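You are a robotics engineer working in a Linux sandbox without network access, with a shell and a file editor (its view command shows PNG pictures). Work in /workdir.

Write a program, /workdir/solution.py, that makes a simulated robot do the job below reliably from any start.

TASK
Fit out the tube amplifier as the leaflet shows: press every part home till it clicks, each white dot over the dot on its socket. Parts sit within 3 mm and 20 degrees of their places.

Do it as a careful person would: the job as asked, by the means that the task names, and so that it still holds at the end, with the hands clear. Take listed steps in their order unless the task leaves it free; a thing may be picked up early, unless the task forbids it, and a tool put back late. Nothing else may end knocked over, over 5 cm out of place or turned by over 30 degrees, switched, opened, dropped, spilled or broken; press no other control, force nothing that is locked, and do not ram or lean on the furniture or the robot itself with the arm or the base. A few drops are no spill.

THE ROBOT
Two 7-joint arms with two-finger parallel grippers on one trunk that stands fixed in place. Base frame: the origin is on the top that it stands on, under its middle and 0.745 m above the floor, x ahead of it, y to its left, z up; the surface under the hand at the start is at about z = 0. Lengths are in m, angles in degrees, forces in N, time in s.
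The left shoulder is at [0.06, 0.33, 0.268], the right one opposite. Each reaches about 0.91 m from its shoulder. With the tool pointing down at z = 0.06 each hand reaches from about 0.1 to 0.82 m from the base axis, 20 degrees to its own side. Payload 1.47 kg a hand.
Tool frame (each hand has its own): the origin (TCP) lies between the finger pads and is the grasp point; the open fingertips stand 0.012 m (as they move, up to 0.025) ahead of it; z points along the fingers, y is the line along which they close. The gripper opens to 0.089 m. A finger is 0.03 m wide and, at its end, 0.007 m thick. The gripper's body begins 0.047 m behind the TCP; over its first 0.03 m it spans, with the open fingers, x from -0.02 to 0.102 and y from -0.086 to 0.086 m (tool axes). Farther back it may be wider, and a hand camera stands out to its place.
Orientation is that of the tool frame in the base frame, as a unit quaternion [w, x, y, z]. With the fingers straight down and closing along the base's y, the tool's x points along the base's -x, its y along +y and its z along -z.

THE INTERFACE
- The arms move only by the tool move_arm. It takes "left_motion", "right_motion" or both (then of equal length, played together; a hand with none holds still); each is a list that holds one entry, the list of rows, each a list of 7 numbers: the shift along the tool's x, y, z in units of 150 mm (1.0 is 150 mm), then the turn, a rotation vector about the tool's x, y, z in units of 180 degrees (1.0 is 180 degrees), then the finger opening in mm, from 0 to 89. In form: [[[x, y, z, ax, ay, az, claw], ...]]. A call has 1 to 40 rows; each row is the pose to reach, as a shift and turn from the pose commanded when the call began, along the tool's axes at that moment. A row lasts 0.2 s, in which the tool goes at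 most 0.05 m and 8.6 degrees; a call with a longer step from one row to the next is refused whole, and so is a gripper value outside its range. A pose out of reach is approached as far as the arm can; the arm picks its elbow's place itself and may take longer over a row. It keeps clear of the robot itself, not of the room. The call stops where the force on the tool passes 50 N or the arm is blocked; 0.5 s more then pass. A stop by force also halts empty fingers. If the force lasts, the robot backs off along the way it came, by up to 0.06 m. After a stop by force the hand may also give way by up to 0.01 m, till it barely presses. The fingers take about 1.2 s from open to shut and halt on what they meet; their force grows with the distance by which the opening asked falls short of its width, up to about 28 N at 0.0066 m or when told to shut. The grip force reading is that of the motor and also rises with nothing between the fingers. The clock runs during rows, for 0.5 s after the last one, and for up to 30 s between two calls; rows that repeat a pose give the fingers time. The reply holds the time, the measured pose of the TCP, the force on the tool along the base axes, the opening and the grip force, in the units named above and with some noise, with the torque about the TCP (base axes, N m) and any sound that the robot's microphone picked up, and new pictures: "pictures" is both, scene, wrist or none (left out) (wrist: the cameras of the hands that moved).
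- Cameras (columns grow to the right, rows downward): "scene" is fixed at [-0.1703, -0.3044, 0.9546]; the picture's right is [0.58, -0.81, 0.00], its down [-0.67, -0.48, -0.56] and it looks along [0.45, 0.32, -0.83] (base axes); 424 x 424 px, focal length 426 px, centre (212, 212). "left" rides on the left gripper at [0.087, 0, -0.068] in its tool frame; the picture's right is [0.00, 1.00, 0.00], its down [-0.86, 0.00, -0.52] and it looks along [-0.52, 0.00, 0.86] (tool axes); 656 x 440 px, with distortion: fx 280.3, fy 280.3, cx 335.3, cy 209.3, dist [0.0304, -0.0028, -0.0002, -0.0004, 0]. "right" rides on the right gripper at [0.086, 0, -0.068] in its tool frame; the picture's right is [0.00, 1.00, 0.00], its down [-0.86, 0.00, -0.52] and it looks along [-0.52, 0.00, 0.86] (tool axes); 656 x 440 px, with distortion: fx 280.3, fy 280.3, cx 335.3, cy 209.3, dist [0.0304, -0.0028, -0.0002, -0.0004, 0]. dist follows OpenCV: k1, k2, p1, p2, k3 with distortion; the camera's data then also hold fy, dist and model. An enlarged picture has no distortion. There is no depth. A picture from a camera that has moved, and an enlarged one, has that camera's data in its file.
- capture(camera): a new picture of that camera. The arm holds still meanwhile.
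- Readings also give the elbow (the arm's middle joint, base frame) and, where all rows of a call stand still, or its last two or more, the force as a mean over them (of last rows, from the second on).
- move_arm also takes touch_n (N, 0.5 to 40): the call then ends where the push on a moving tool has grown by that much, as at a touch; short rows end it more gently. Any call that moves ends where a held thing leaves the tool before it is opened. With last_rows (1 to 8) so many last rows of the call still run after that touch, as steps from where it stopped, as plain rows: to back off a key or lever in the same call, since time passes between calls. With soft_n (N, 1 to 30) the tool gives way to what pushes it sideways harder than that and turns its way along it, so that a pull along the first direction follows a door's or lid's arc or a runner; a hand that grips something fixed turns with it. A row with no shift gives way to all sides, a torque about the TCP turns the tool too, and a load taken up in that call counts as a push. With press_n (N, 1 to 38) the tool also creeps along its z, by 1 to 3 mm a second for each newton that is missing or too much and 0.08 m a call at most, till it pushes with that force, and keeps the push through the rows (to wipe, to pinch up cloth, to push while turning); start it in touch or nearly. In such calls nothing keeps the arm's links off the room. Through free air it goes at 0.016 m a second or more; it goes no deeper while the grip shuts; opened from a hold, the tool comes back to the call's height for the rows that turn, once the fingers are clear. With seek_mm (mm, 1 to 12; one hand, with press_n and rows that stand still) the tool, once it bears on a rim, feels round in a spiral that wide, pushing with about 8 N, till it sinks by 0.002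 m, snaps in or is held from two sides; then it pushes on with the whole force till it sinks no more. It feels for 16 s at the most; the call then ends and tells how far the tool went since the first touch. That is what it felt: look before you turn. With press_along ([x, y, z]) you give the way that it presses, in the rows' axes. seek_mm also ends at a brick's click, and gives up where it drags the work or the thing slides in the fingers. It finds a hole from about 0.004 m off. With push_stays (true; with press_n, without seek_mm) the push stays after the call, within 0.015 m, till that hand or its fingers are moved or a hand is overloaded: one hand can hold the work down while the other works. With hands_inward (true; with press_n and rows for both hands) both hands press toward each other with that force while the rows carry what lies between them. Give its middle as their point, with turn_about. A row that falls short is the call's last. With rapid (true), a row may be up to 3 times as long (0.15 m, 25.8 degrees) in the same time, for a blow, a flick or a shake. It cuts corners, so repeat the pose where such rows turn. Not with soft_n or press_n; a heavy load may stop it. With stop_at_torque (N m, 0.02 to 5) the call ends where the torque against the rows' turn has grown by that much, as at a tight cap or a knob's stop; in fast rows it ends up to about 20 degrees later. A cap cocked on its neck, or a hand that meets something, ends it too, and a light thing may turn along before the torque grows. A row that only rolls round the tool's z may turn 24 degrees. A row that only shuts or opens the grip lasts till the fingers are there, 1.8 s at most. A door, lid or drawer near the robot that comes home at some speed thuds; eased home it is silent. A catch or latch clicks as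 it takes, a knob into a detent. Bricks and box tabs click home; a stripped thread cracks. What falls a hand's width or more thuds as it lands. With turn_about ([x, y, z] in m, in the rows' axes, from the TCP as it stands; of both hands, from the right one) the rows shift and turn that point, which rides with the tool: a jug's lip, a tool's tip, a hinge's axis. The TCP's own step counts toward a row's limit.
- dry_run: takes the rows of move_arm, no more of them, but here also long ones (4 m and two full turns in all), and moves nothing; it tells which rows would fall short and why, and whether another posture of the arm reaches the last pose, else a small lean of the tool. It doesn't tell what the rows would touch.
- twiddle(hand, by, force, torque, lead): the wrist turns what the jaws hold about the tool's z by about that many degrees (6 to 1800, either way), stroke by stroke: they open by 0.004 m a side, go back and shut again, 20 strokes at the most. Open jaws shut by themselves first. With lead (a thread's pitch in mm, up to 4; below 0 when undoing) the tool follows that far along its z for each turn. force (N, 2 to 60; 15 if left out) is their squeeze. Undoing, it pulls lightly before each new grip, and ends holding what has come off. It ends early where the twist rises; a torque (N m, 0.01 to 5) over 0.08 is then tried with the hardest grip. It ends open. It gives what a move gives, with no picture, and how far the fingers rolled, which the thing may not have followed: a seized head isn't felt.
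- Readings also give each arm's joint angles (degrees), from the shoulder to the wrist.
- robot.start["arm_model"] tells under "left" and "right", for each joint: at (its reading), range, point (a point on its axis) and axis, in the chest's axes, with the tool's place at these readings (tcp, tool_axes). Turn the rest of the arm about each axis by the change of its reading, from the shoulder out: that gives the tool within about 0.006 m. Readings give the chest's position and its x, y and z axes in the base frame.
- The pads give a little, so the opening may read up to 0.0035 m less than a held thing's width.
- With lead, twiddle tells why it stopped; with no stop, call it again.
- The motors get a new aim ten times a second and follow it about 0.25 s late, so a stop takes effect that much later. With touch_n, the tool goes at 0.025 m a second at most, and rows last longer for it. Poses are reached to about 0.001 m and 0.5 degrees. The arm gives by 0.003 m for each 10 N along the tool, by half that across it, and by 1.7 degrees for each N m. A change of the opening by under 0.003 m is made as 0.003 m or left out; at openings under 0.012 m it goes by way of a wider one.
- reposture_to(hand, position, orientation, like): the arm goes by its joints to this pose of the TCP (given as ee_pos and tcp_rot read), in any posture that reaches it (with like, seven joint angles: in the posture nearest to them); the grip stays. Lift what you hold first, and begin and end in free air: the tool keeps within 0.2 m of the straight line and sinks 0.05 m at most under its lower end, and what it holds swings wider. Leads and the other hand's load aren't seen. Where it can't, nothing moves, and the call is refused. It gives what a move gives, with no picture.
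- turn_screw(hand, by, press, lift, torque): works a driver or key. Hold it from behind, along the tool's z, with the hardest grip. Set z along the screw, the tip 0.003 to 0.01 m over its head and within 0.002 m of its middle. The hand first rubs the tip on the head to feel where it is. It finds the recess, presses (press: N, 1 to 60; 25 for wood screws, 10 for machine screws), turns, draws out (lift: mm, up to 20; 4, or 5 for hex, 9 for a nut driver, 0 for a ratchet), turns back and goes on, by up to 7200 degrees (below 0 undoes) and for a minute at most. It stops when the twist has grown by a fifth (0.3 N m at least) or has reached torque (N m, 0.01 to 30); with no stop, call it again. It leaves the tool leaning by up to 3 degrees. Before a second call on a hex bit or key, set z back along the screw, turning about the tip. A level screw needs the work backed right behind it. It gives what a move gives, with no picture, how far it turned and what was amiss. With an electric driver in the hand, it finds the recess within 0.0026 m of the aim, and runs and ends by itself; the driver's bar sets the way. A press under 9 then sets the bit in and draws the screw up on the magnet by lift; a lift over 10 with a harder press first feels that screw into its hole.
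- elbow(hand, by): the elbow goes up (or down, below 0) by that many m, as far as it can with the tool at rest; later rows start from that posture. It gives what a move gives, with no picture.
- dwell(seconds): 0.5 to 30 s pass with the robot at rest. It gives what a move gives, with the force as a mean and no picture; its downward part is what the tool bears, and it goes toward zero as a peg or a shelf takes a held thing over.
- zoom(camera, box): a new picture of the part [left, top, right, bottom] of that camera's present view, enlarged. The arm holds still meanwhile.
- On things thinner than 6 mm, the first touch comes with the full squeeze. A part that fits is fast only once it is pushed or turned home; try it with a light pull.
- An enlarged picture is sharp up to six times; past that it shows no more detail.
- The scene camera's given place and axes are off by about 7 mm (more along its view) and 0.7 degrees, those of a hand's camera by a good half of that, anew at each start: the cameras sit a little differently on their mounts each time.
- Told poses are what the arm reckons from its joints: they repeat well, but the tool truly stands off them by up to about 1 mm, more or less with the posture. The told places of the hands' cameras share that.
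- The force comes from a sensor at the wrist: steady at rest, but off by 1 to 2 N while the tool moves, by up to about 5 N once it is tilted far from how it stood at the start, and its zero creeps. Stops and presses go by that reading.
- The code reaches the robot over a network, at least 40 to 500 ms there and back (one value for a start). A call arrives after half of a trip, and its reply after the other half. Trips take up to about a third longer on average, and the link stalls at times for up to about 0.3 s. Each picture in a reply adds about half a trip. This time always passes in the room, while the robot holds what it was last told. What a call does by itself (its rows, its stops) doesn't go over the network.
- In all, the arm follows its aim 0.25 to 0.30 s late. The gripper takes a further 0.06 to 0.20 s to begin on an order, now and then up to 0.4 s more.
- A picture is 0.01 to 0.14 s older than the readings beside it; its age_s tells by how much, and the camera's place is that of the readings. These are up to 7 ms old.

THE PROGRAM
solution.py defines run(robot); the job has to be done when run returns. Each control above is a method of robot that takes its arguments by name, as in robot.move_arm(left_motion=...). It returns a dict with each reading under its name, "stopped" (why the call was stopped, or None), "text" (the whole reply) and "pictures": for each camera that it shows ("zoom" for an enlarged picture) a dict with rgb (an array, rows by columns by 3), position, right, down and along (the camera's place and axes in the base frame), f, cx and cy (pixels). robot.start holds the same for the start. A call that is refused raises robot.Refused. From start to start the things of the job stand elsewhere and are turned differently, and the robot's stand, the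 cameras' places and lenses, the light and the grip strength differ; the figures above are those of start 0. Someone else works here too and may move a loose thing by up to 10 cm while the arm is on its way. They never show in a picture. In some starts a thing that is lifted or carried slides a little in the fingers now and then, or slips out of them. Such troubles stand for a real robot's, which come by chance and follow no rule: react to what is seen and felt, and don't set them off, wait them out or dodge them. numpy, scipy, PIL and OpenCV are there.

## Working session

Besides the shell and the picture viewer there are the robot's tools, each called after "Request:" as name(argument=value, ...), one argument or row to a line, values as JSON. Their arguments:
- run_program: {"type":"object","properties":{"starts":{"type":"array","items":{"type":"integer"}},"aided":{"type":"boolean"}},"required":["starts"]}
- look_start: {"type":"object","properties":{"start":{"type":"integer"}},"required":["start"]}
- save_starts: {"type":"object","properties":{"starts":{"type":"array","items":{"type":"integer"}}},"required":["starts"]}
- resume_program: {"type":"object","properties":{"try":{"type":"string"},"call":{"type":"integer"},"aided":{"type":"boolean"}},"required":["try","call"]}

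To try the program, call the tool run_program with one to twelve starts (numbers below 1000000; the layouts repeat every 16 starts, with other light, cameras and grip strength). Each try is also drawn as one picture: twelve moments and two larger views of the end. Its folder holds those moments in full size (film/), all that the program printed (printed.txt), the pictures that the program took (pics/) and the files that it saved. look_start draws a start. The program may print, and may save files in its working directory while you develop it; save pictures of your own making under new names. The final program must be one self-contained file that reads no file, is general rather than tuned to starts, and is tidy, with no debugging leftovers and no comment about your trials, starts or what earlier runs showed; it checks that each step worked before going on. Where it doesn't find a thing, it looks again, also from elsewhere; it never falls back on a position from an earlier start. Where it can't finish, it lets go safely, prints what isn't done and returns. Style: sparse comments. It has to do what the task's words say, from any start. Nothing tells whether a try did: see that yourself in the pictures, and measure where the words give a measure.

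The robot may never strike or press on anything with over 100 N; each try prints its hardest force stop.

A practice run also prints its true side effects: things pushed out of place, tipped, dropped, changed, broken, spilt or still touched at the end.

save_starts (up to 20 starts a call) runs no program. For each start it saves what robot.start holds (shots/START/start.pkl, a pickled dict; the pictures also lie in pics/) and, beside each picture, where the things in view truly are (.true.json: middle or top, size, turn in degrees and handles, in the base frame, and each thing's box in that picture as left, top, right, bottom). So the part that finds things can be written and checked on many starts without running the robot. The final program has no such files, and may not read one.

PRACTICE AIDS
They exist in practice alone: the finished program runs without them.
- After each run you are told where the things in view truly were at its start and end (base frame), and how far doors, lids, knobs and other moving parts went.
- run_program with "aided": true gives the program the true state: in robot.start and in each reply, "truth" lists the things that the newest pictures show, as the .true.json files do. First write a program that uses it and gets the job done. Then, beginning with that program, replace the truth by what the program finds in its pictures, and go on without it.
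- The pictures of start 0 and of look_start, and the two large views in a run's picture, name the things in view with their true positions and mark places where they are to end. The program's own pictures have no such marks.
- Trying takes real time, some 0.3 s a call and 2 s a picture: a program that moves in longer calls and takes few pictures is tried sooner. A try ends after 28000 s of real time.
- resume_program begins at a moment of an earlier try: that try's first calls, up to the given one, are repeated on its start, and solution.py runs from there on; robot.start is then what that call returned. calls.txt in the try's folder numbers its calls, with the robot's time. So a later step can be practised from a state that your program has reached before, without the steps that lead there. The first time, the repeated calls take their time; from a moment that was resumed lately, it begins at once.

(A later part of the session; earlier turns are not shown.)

```bash
cd /workdir && cat src/g_job.py
```

```text
# ---------------------------------------------------------------- the job

class Job:
    def __init__(self, robot):
        self.robot = robot
        self.hands = [Hand(robot, name) for name in ("left", "right")]
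        self.bench = Bench(self.hands)
        self.random = np.random.default_rng(0)
        self.misses, self.snags, self.surveys, self.stale = [], 0, 0, True

    def other(self, hand):
        return self.hands[hand.side > 0]

    def obstacles(self, hand, without=None):
        other = self.other(hand)
        carried = [Thing(other.held.shapes, other.tool @ other.held.pose)] if other.held else []
        return [t for t in self.bench.things() if t is not without] + [gripper_at(other.tool, other.width)] + carried

    # ---- getting about

    def travel(self, hand, goal, opening=None):
        """Up, across and down to the goal, by the lowest way that is clear."""
        chain, clutter = hand.chain, Clutter(self.obstacles(hand))
        points, final = body(max(hand.width, opening or 0), hand.held), chain.solve(goal)
        hand.balked.append(goal)
        for detour, height in itertools.product((0, 0.32, 0.42), (0.18, 0.23, 0.29)):
            up, over = (pose.shifted(Z * max(0, height - pose.apply(points)[:, 2].min())) for pose in (hand.aim, goal))
            postures = [chain.follow(q, [pose]) for q, pose in ((hand.q, up), (final, over))]
            if chain.strain(postures[1]) == np.inf or postures[0] is None:
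                continue
            stops = [over]
            if detour:
                halfway = chain.forward(np.mean(postures, 0))[0]
                stops.insert(0, Pose(np.array([detour, (up.p + over.p)[1] / 2, max(up.p[2], over.p[2])]), halfway.R))
                postures.insert(1, chain.converge(np.mean(postures, 0), stops[0]))
                if chain.strain(postures[1]) == np.inf:
                    continue
            way = [chain.forward(q)[0] for a, b in zip(postures, postures[1:]) for q in np.linspace(a, b, 20)]
            room = clutter.clearance(points, [up, over], 0.03)
            if (clutter.clearance(points, way, 0.03) < room - 0.3 * abs(room) - 0.001
                    or clutter.clearance(body(opening or hand.width, hand.held), between(over, goal, 0.015)) < 0):
                continue
            if up.gap(hand.aim)[0] > 0.003:
                hand.go(up)
            if all(hand.swing_to(stop, posture) for stop, posture in zip(stops, postures[1:])):
                if opening not in (None, hand.asked):
                    hand.jaws(opening)
                if over.gap(goal)[0] > 0:
                    hand.go(goal)
                hand.balked.pop()
                return
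        raise Setback(f"the {hand.name} hand has no clear way to its goal")

    def park(self, hand, work=None):
        """Put the hand aside. Its shoulder bulges on the right, and is turned away from work close to it."""
        foot, way = hand.chain.shoulder * [1, 1, 0], 40 * hand.side
        if work is not None and np.linalg.norm((work - foot)[:2]) < 0.27 and abs(heading(work - foot) + 90 - way) < 60:
            way = heading(work - foot) + 42
        spot = foot + 0.36 * level(way) + Z * 0.33
        if np.linalg.norm(hand.tool.p - spot) > 0.01:
            self.travel(hand, min((Pose(spot, pointing_down(way + yaw)) for yaw in range(-135, 136, 45)), key=hand.effort))

    def back_off(self):
        for hand in self.hands:
            if hand.tool.p[2] < 0.17:
                hand.feel(hand.aim.advanced(-0.03), 15, 0.005)

    # ---- looking

    def survey(self):
        """Look over the whole table with both hands, and true up their cameras on what is seen."""
        views, height = [], (0.35, 0.31, 0.39)[self.surveys % 3]
        self.surveys += 1
        for hand in sorted(self.hands, key=lambda hand: hand.tool.p[1] * hand.side):
            self.park(self.other(hand))
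            for x, y, side in ((0.30, 0.64, 60), (0.50, 0.58, 20), (0.50, 0.36, 0), (0.44, 0.14, 0), (0.36, -0.04, -45),
                               (0.25, 0.0, -90), (0.25, 0.18, -80), (0.28, 0.38, -30), (0.22, 0.54, 60)):
                eye = np.array([x, y * hand.side, height]) + self.random.uniform(-0.015, 0.015, 3)
                with contextlib.suppress(Setback):
                    self.travel(hand, hand.camera_at(eye, eye - Z, side * hand.side), None if hand.held else OPEN)
                    views.append(hand.capture())
        self.bench.fixtures = find_fixtures(views)
        self.true_up(self.bench.fixtures, views, (16, 10, 6, 4))
        self.bench.loose = self.bench.parts_in(views)
        self.true_up(self.bench.fixtures + self.bench.loose, views, (5, 3, 3))
        for part in self.bench.loose:
            part.plumb()
        self.stale = False

    def true_up(self, things, views, reaches):
        trims = fit(things, views, reaches, slack=(0.006, 0.012))
        for hand in self.hands:
            hand.trim = hand.trim @ trims.get(hand.name, Pose())

    def look(self, hand, part, bearing=None):
        """A picture of the part from the handiest side that is free; given a bearing, from well aside of that."""
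        clutter, target, options = Clutter(self.obstacles(hand, part)), part.middle, []
        for way, side in itertools.product(range(0, 360, 30), (0, 45, -45, 90, -90)):
            eye = target * [1, 1, 0] + 0.09 * level(way) + Z * max(0.255, target[2] + 0.21)
            cost = abs(side) / 150 + abs(abs(part.pose.axis @ level(way)) - 0.7) / 2
            options.append((cost + (0 if bearing is None else abs(abs(wrap(way - bearing)) - 100) / 40),
                            (way, eye, hand.camera_at(eye, target, way + side))))

        def surcharge(option):
            _, eye, pose = option
            sights = np.linspace([target, *part.ends], eye, 30)[2:15]
            hidden = np.mean(clutter.distances(sights.reshape(-1, 3), 0.005).reshape(-1, 3).min(0) < 0.002)
            cost = 2 * hidden + tightness(clutter.clearance(body(OPEN), [pose], 0.04) - 0.015, 0.025)
            return cost + hand.effort(pose) if cost < np.inf else cost

        choice = cheapest(options, surcharge)[1]
        if not choice:
            raise Setback(f"the {hand.name} hand cannot look at the {part.kind.name}")
        self.travel(hand, choice[2], OPEN)
        return hand.capture(), choice[0]

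    def recheck(self, fixtures, views):
        fit(fixtures, views, (9, 5, 3, 3))
        if any(thing.support < 0.4 and thing.seen > 120 for thing in fixtures):
            raise Moved("the chassis or a board is not where it was")

    # ---- taking up and laying down

    def seat_stretch(self, hand, seat):
        return hand.stretch(self.bench.home(seat).apply(Z * seat.kind.reach))

    def fetch(self, kind):
        """Take up the handiest loose part of that kind, with the hand that suits both the part and its seat."""
        bench, options, self.snags = self.bench, [], 0
        serving = {hand: min(self.seat_stretch(hand, seat) for seat in bench.vacant(kind)) for hand in self.hands}
        for part in [part for part in bench.loose if part.kind is kind]:
            cost, grip = best_grip(part, [thing for thing in bench.things() if thing is not part])
            cost -= 3 * (bench.chassis.distance(part.middle - Z * 0.03) < 0 and part.middle[2] > 0.045)
            for hand in self.hands:
                presser = {CROWN: hand, WAIST: self.other(hand)}.get(grip and grip.use)
                missed = sum((2 + (who is hand)) * (np.linalg.norm(tool.p - part.middle) < 0.07) for who, tool in self.misses)
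                options.append((cost + 1.5 * hand.stretch(part.middle + Z * 0.01) + serving.get(presser, 0) + missed / 2, hand, part))
        if not options:
            raise Moved(f"no loose {kind.name} is in sight")
        _, hand, part = min(options, key=lambda option: option[0])
        self.misses.append((hand, Pose(part.middle)))
        self.park(self.other(hand), part.middle)
        first, bearing = self.look(hand, part)
        views = [first, self.look(hand, part, bearing)[0]]
        self.recheck(bench.fixtures[:3], views)
        bench.update(views, part.middle)
        there = [p for p in bench.loose if p.kind is kind and np.linalg.norm(p.middle - part.middle) < 0.04]
        if not there:
            raise Setback(f"the {kind.name} is not where it was")
        self.take(hand, min(there, key=lambda p: np.linalg.norm(p.middle - part.middle)), views)
        self.misses = [miss for miss in self.misses if np.linalg.norm(miss[1].p - part.middle) > 0.07]

    def take(self, hand, part, views):
        def reach(poses):
            return 3 * poses[0].kinship([tool for _, tool in self.misses], 0.008, 12) + hand.effort(poses[-1], poses[0])

        grip = best_grip(part, self.obstacles(hand, part), reach)[1]
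        if not grip:
            raise Setback(f"there is no room to grip the {part.kind.name}")
        self.misses.append((hand, part.pose @ grip.tool))
        self.travel(hand, (part.pose @ grip.tool).advanced(-0.055), grip.opening)
        last, seen = hand.capture(), replace(part)
        fit([seen], [last], (8, 4))
        if seen.support < 0.5 or np.linalg.norm(last.project(seen.middle) - last.project(part.middle)) > 7:
            raise Setback(f"the {part.kind.name} has moved")
        seen = replace(part)
        fit([seen], views + [last], (4, 3))
        part.pose = seen.pose if grip.use != CROWN and part.kind.waists else part.pose.shifted(seen.middle - part.middle)
        goal = part.pose @ grip.tool
        if not hand.feel(goal.advanced(-0.008), 5, 0.005) and hand.feel(goal, 4):
            hand.move(hand.aim.advanced(-0.001))
        if hand.tool.gap(goal)[0] > 0.0045:
            raise Setback(f"the fingers met something beside the {part.kind.name}")
        self.shut(hand, grip, part)
        self.bench.loose.remove(part)
        hand.feel(hand.aim.shifted(Z * 0.022), 15, 0.005)

    def shut(self, hand, grip, part):
        """Shut the fingers on a part; they centre it between them."""
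        hand.jaws(0)
        if abs(hand.width + 0.0005 - grip.width) > 0.0045:
            hand.jaws(grip.opening)
            raise Setback(f"the fingers did not close on the {part.kind.name} as they should")
        held = hand.tool.inverse() @ part.pose
        if abs(held.axis[1]) < 0.5:
            held = Pose(held.p * [1, 0, 1], rodrigues(swing(held.axis, held.axis * [1, 0, 1])) @ held.R)
        hand.held, hand.grip, hand.sight = replace(part, pose=held), replace(grip, width=hand.width), None

    def set_down(self, hand):
        """Put what the hand holds on a free spot: level if it is long, else as upright as the fingers allow."""
        held, points, floor = hand.held, body(hand.width, hand.held), self.bench.floors()
        wanted = 90 if held.kind.waists and angle(held.pose.axis, -Z) > 40 else 0
        lean = min((turn(Y, a) for a in range(-40, 41)),
                   key=lambda R: abs(angle(DOWN @ R @ held.pose.axis, Z) - wanted) + 0.1 * angle(R[2], Z))
        patch = np.array(list(itertools.product(np.linspace(-1, 1, 9), np.linspace(-1, 1, 7), [0])))
        patch *= [0.006 + held.kind.length / 2, 0.022 + held.kind.radius, 0] if wanted else [0.03, 0.03, 0]
        self.park(self.other(hand))
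        clutter, options = Clutter(self.obstacles(hand)), []
        for yaw in range(0, 360, 45):
            R = pointing_down(yaw) @ lean
            offset = np.r_[(R @ held.middle)[:2], (points @ R[2]).min()]
            cost = hand.aim.gap(Pose(hand.aim.p, R))[1] / 600
            options += [(cost + 3 * np.hypot(x - 0.33, y - hand.aim.p[1] / 2), (np.array([x, y, 0]), R, offset))
                        for x in np.arange(0.22, 0.52, 0.02) for y in np.arange(-0.5, 0.6, 0.02)]

        def goal_for(spot, R, offset):
            height = floor(spot + patch @ turn(Z, heading(R @ held.pose.axis) * bool(wanted)).T)
            return None if height is None else Pose(spot + Z * height - offset, R)

        def surcharge(option):
            goal = goal_for(*option)
            if not goal or clutter.clearance(body(hand.width + 0.016), [goal.shifted(Z * 0.008)]) < 0.005:
                return np.inf
            return hand.effort(goal) + self.other(hand).stretch(goal.p) / 3

        choice = cheapest(options, surcharge)[1]
        if not choice:
            raise Setback(f"there is no free spot for the {held.kind.name}")
        goal = goal_for(*choice)
        self.travel(hand, goal.shifted(Z * 0.025))
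        if not hand.feel(goal.shifted(Z * 0.008), 4, 0.005):
            hand.feel(goal.shifted(-Z * 0.003), 2.5, 0.0015)
        self.bench.loose.append(Thing(held.shapes, hand.tool @ held.pose))
        hand.let_go(0.016, Z * 0.05)

    # ---- between the hands

    def meeting_places(self, hand):
        """Part poses in the air, top toward the other hand and +x toward this one, with their costs."""
        for x, y, turned, tilt in itertools.product((0.32, 0.38), (0.06, 0.0), (0, 20, -20), (45, 35, 55)):
            toward = level(90 * hand.side + turned)
            cos, sin = level(tilt)[:2]
            yield (abs(turned) / 80 + abs(tilt - 45) / 50 + 2 * (x - 0.32) + 2 * (0.06 - y),
                   Pose(np.array([x, y * hand.side, 0.235]), frame(cos * Z - sin * toward, toward)))

    def pass_over(self, giver):
        """The other hand takes the part: by the crown if it is held by the waist, else by the waist."""
        taker, held, options = self.other(giver), giver.held, []
        giving, clutter = held.pose.inverse(), Clutter(self.bench.things())
        use, lower = (CROWN, giver) if giver.grip.use == WAIST else (WAIST, taker)
        for cost, grip in grips_beside(held.kind, use, giving, giver.width):
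            if use == CROWN and held.keyed:
                cost += min(5, self.best_seat(taker, replace(held, pose=grip.tool.inverse()), grip.width)[0])
            bearing = heading(-(giving if use == CROWN else grip.tool).axis)
            options += [(cost + more, (grip, place, place.rolled(-bearing))) for more, place in self.meeting_places(lower)]

        def surcharge(option):
            grip, _, pose = option
            poses = pose @ giving, (pose @ grip.tool).advanced(-0.07), pose @ grip.tool
            return (tightness(clutter.clearance(body(0.05), poses, 0.03) - 0.015, 0.015)
                    + giver.effort(poses[0]) + taker.effort(*poses[1:]))

        choice = cheapest(options, surcharge)[1]
        if not choice:
            return self.set_down(giver)
        grip, place, pose = choice
        goal = pose @ grip.tool
        self.park(taker)
        self.travel(giver, pose @ giving)
        self.travel(taker, goal.advanced(-0.07), grip.opening)
        self.confirm(giver, [hand.capture().within(giver.tool) for hand in self.hands])
        try:
            if not taker.move(goal.advanced(-0.04)) or taker.feel(goal, 6, 0.005):
                raise Setback(f"the {taker.name} hand touched the {held.kind.name} too soon")
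            self.shut(taker, grip, replace(held, pose=pose))
        except Setback:
            taker.move(goal.advanced(-0.07))
            raise
        giver.let_go(0.02, 0.07 * (place.R[:, 0] if use == CROWN else place.axis))
        if use == CROWN:
            self.inspect(taker, place)

    def confirm(self, hand, views):
        """Check that a part still sits in the fingers as it was taken."""
        seen = refind(hand.held, views)
        settle(seen, views)
        if seen.support > 0.5 and np.linalg.norm(seen.ends - hand.held.ends, axis=1).max() > 0.005:
            hand.held = seen
            raise Setback(f"the {seen.kind.name} sits askew in the fingers")

    def inspect(self, hand, place=None):
        """Roll the part before the other camera, to learn just how it sits in the fingers and where its dot is."""
        viewer, held = self.other(hand), hand.held
        watching = Pose(np.array([0.085, 0, 0.022]), frame(-X, -Z))
        if place is None:
            plain = Pose(Z * (held.kind.reach + 0.02), DOWN)
            options = [(cost, (place, place.rolled(roll) @ plain))
                       for cost, place in self.meeting_places(viewer) for roll in range(0, 360, 90)]
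            choice = cheapest(options, lambda option: hand.effort(option[1]) + viewer.effort(option[0] @ watching))[1]
            if not choice:
                raise Setback(f"the {held.kind.name} cannot be shown to the other hand")
            place = choice[0]
            self.park(viewer)
            self.travel(hand, choice[1])
        self.travel(viewer, place @ watching, OPEN)
        wrist, views = np.degrees(hand.q[6]), []
        rolls = np.linspace(-145, 145, 6) if held.kind.dot else np.clip(wrist, -70, 70) + np.array([-80, 0, 80])
        for roll in rolls[::1 if wrist < 0 else -1] + self.random.uniform(-15, 15):
            hand.roll_to(roll)
            views.append(viewer.capture().within(hand.tool))
        self.measure(hand, views)

    def measure(self, hand, views):
        held = refind(hand.held, views)
        fit([held], views, (5, 3, 3), slack=(0.002, 0.004))
        if held.support < 0.5:
            raise Setback(f"the {held.kind.name} does not show clearly in the fingers")
        hand.held = held
        if held.kind.dot:
            bearing, clarity = find_dot(held, views)
            if clarity < 15:
                raise Setback(f"the dot of the {held.kind.name} does not show")
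            held.pose, held.keyed = held.pose.rolled(bearing), True
        hand.sight = self.foot_in(hand, hand.capture())

    def foot_in(self, hand, view):
        """Where the hand's own camera sees the foot of what it holds."""
        seen, view = replace(hand.held), view.within(hand.tool)
        fit([seen], [view], (8, 5, 3))
        return view.project(seen.pose.p)

    # ---- pressing home

    def best_seat(self, hand, held, width):
        """The cost, seat and turn at which the hand can best press home a part that it holds like that."""
        bench, clutter = self.bench, Clutter(self.bench.things())
        if angle(held.pose.axis, -Z) > 12:
            return np.inf, None

        def surcharge(option):
            goal = bench.home(option[0]).rolled(option[1]) @ held.pose.inverse()
            way = [goal.shifted(Z * up) for up in (0.001, 0.012, 0.026, 0.044, 0.07)]
            cost = tightness(clutter.clearance(body(width + 0.008), way), 0.006)
            return cost + hand.effort(goal, way[-1], goal.shifted(-Z * 0.015)) if cost < np.inf else cost

        yaws = {yaw: abs(yaw) / 8 for yaw in (0, 4, -4, 8, -8)} if held.kind.dot else dict.fromkeys(range(0, 360, 15), 0)
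        seats = {seat: seat.tries + 1.5 - self.seat_stretch(self.other(hand), seat) / 4 for seat in bench.vacant(held.kind)
                 if all(part.distance(bench.home(seat).apply(Z * 0.02)) > held.kind.radius for part in bench.loose)}
        return cheapest([(seats[seat] + yaws[yaw], (seat, yaw)) for seat in seats for yaw in yaws], surcharge)

    def press_home(self, hand):
        kind, bench = hand.held.kind, self.bench
        choice = self.best_seat(hand, hand.held, hand.width)[1]
        if not choice:
            in_reach = any(self.seat_stretch(hand, seat) < 3 for seat in bench.vacant(kind))
            return self.pass_over(hand) if kind.waists and in_reach else self.set_down(hand)
        seat, yaw = choice
        seat.tries += 1
        from_home = Pose().rolled(yaw) @ hand.held.pose.inverse()
        self.park(self.other(hand), bench.home(seat).p)
        self.travel(hand, (bench.home(seat) @ from_home).shifted(Z * (kind.hover - kind.home)))
        view = hand.capture()
        self.recheck([bench.chassis], [view])
        sight, hand.sight = hand.sight, None
        if np.linalg.norm(self.foot_in(hand, view) - sight) > 3:
            raise Setback(f"the {kind.name} has slid in the fingers")
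        goal = bench.home(seat) @ from_home
        self.push(hand, seat, goal)
        if not hand.snapped and not self.stands(hand, seat):
            raise Setback(f"the {kind.name} sits askew on its socket")
        grip, last = hand.grip, hand.aim
        hand.let_go(0.008, Z * (kind.length - kind.reach + 0.025))
        if not hand.snapped:
            self.thumb(hand, seat)
        if not hand.snapped and seat.tries < 4:
            self.draw_out(hand, seat, grip, goal)
        seat.filled, seat.clicked = True, hand.snapped

    def push(self, hand, seat, goal):
        """Feel for the mouth of the socket, and press the part in as hard as the grip allows."""
        kind, hand.snapped = seat.kind, False
        ring = [(0.0015 if seat.tries % 2 else 0.0025) * level(way) for way in range(0, 360, 60)]
        for offset in [np.zeros(3)] + ring:
            aim, entered, touched = goal.shifted(offset), False, None
            if offset.any():
                hand.move(aim.shifted(Z * (hand.aim.p - aim.p)))
            if not hand.feel(aim.shifted(Z * (kind.rim - kind.home + 0.004)), 5, 0.004):
                for push in hand.bear(aim.shifted(-Z * 0.004)):
                    foot = kind.home + (hand.tool.p - aim.p)[2]
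                    touched = foot if touched is None and push > 2.5 else touched
                    entered |= hand.snapped or foot < (kind.home + kind.rim) / 2 or foot < (touched or 0) - 0.0015
                    if push > (34 if entered else 11):
                        break
            hand.move(aim.shifted(Z * (hand.tool.p - aim.p + (0 if entered else 0.004))))
            if entered:
                return
        raise Setback(f"the {kind.name} does not go into its socket")

    def stands(self, hand, seat):
        """Whether the hand's camera shows the part upright in its socket."""
        part = Thing([seat.kind], self.bench.home(seat).shifted(Z * 0.002))
        seen = replace(part)
        fit([seen], [hand.capture()], (6, 4, 3))
        return seen.support > 0.5 and np.linalg.norm(seen.ends - part.ends, axis=1).max() < 0.005

    def thumb(self, hand, seat):
        """Press on the top of a part that stands in its socket, with the shut fingertips."""
        top = Pose(self.bench.home(seat).apply(Z * (seat.kind.length + fingertip(0))), frame(-Z, hand.aim.R[:, 0]))
        hand.go(top.shifted(Z * 0.025))
        hand.jaws(0)
        hand.feel(top.shifted(Z * 0.008), 4, 0.004)
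        for push in hand.bear(top.shifted(-Z * 0.005)):
            if push > 41:
                break
        sunk = hand.tool.p[2] < top.p[2] - 0.005
        hand.move(top.shifted(Z * 0.025), stride=0.015)
        if sunk and not hand.snapped:
            raise Moved(f"the {seat.kind.name} no longer stands in its socket")

    def draw_out(self, hand, seat, grip, goal):
        """Take hold again of a part that gave no click. If a light pull does not lift it, it is home after all."""
        hand.jaws(grip.width + 0.008)
        hand.feel(goal, 5, 0.004)
        self.shut(hand, grip, Thing([seat.kind], self.bench.home(seat)))
        if not hand.feel(hand.aim.shifted(Z * 0.008), 6, 0.001):
            raise Setback(f"the {seat.kind.name} did not click")
        hand.let_go(0.008, Z * (seat.kind.length - seat.kind.reach + 0.025))
        hand.snapped = True

    # ---- the whole

    def step(self, kind):
        hand = next((hand for hand in self.hands if hand.held), None)
        if self.stale:
            self.survey()
        elif not hand:
            self.fetch(kind)
        elif hand.grip.use == SHIFT or hand.held.kind is not kind or self.snags > 5:
            self.set_down(hand)
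        elif hand.grip.use == WAIST:
            self.pass_over(hand)
        elif hand.sight is None:
            self.inspect(hand)
        else:
            self.press_home(hand)

    def persist(self, step, finished):
        """Repeat a step till the work is finished, backing off after each setback; tells whether it was."""
        patience, troubled = 45, False
        while not finished() and patience > 0:
            patience -= 6 if self.stale else 1
            try:
                if troubled:
                    self.back_off()
                troubled = False
                step()
            except (Setback, self.robot.Refused) as setback:
                print(f"Setback: {setback}")
                self.snags += 1
                self.stale |= isinstance(setback, Moved)
                troubled = True
        return finished()

    def fit_all(self, kind):
        while vacant := len(self.bench.vacant(kind)):
            for hand in self.hands:
                hand.balked.clear()
            if not self.persist(lambda: self.step(kind), lambda: len(self.bench.vacant(kind)) < vacant):
                return

    def clear_hands(self):
        self.stale = False
        for hand in self.hands:
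            self.persist(lambda: self.set_down(hand), lambda: not hand.held)
        for hand in sorted(self.hands, key=lambda hand: hand.tool.p[2]):
            with contextlib.suppress(Setback):
                self.park(hand)


def run(robot):
    job = Job(robot)
    for kind in KINDS:
        job.fit_all(kind)
    job.clear_hands()
    undone = [seat.kind.name for seat in job.bench.seats if not seat.clicked]
    print("Not pressed home: " + ", ".join(undone) if undone else "Every part is pressed home.")
```

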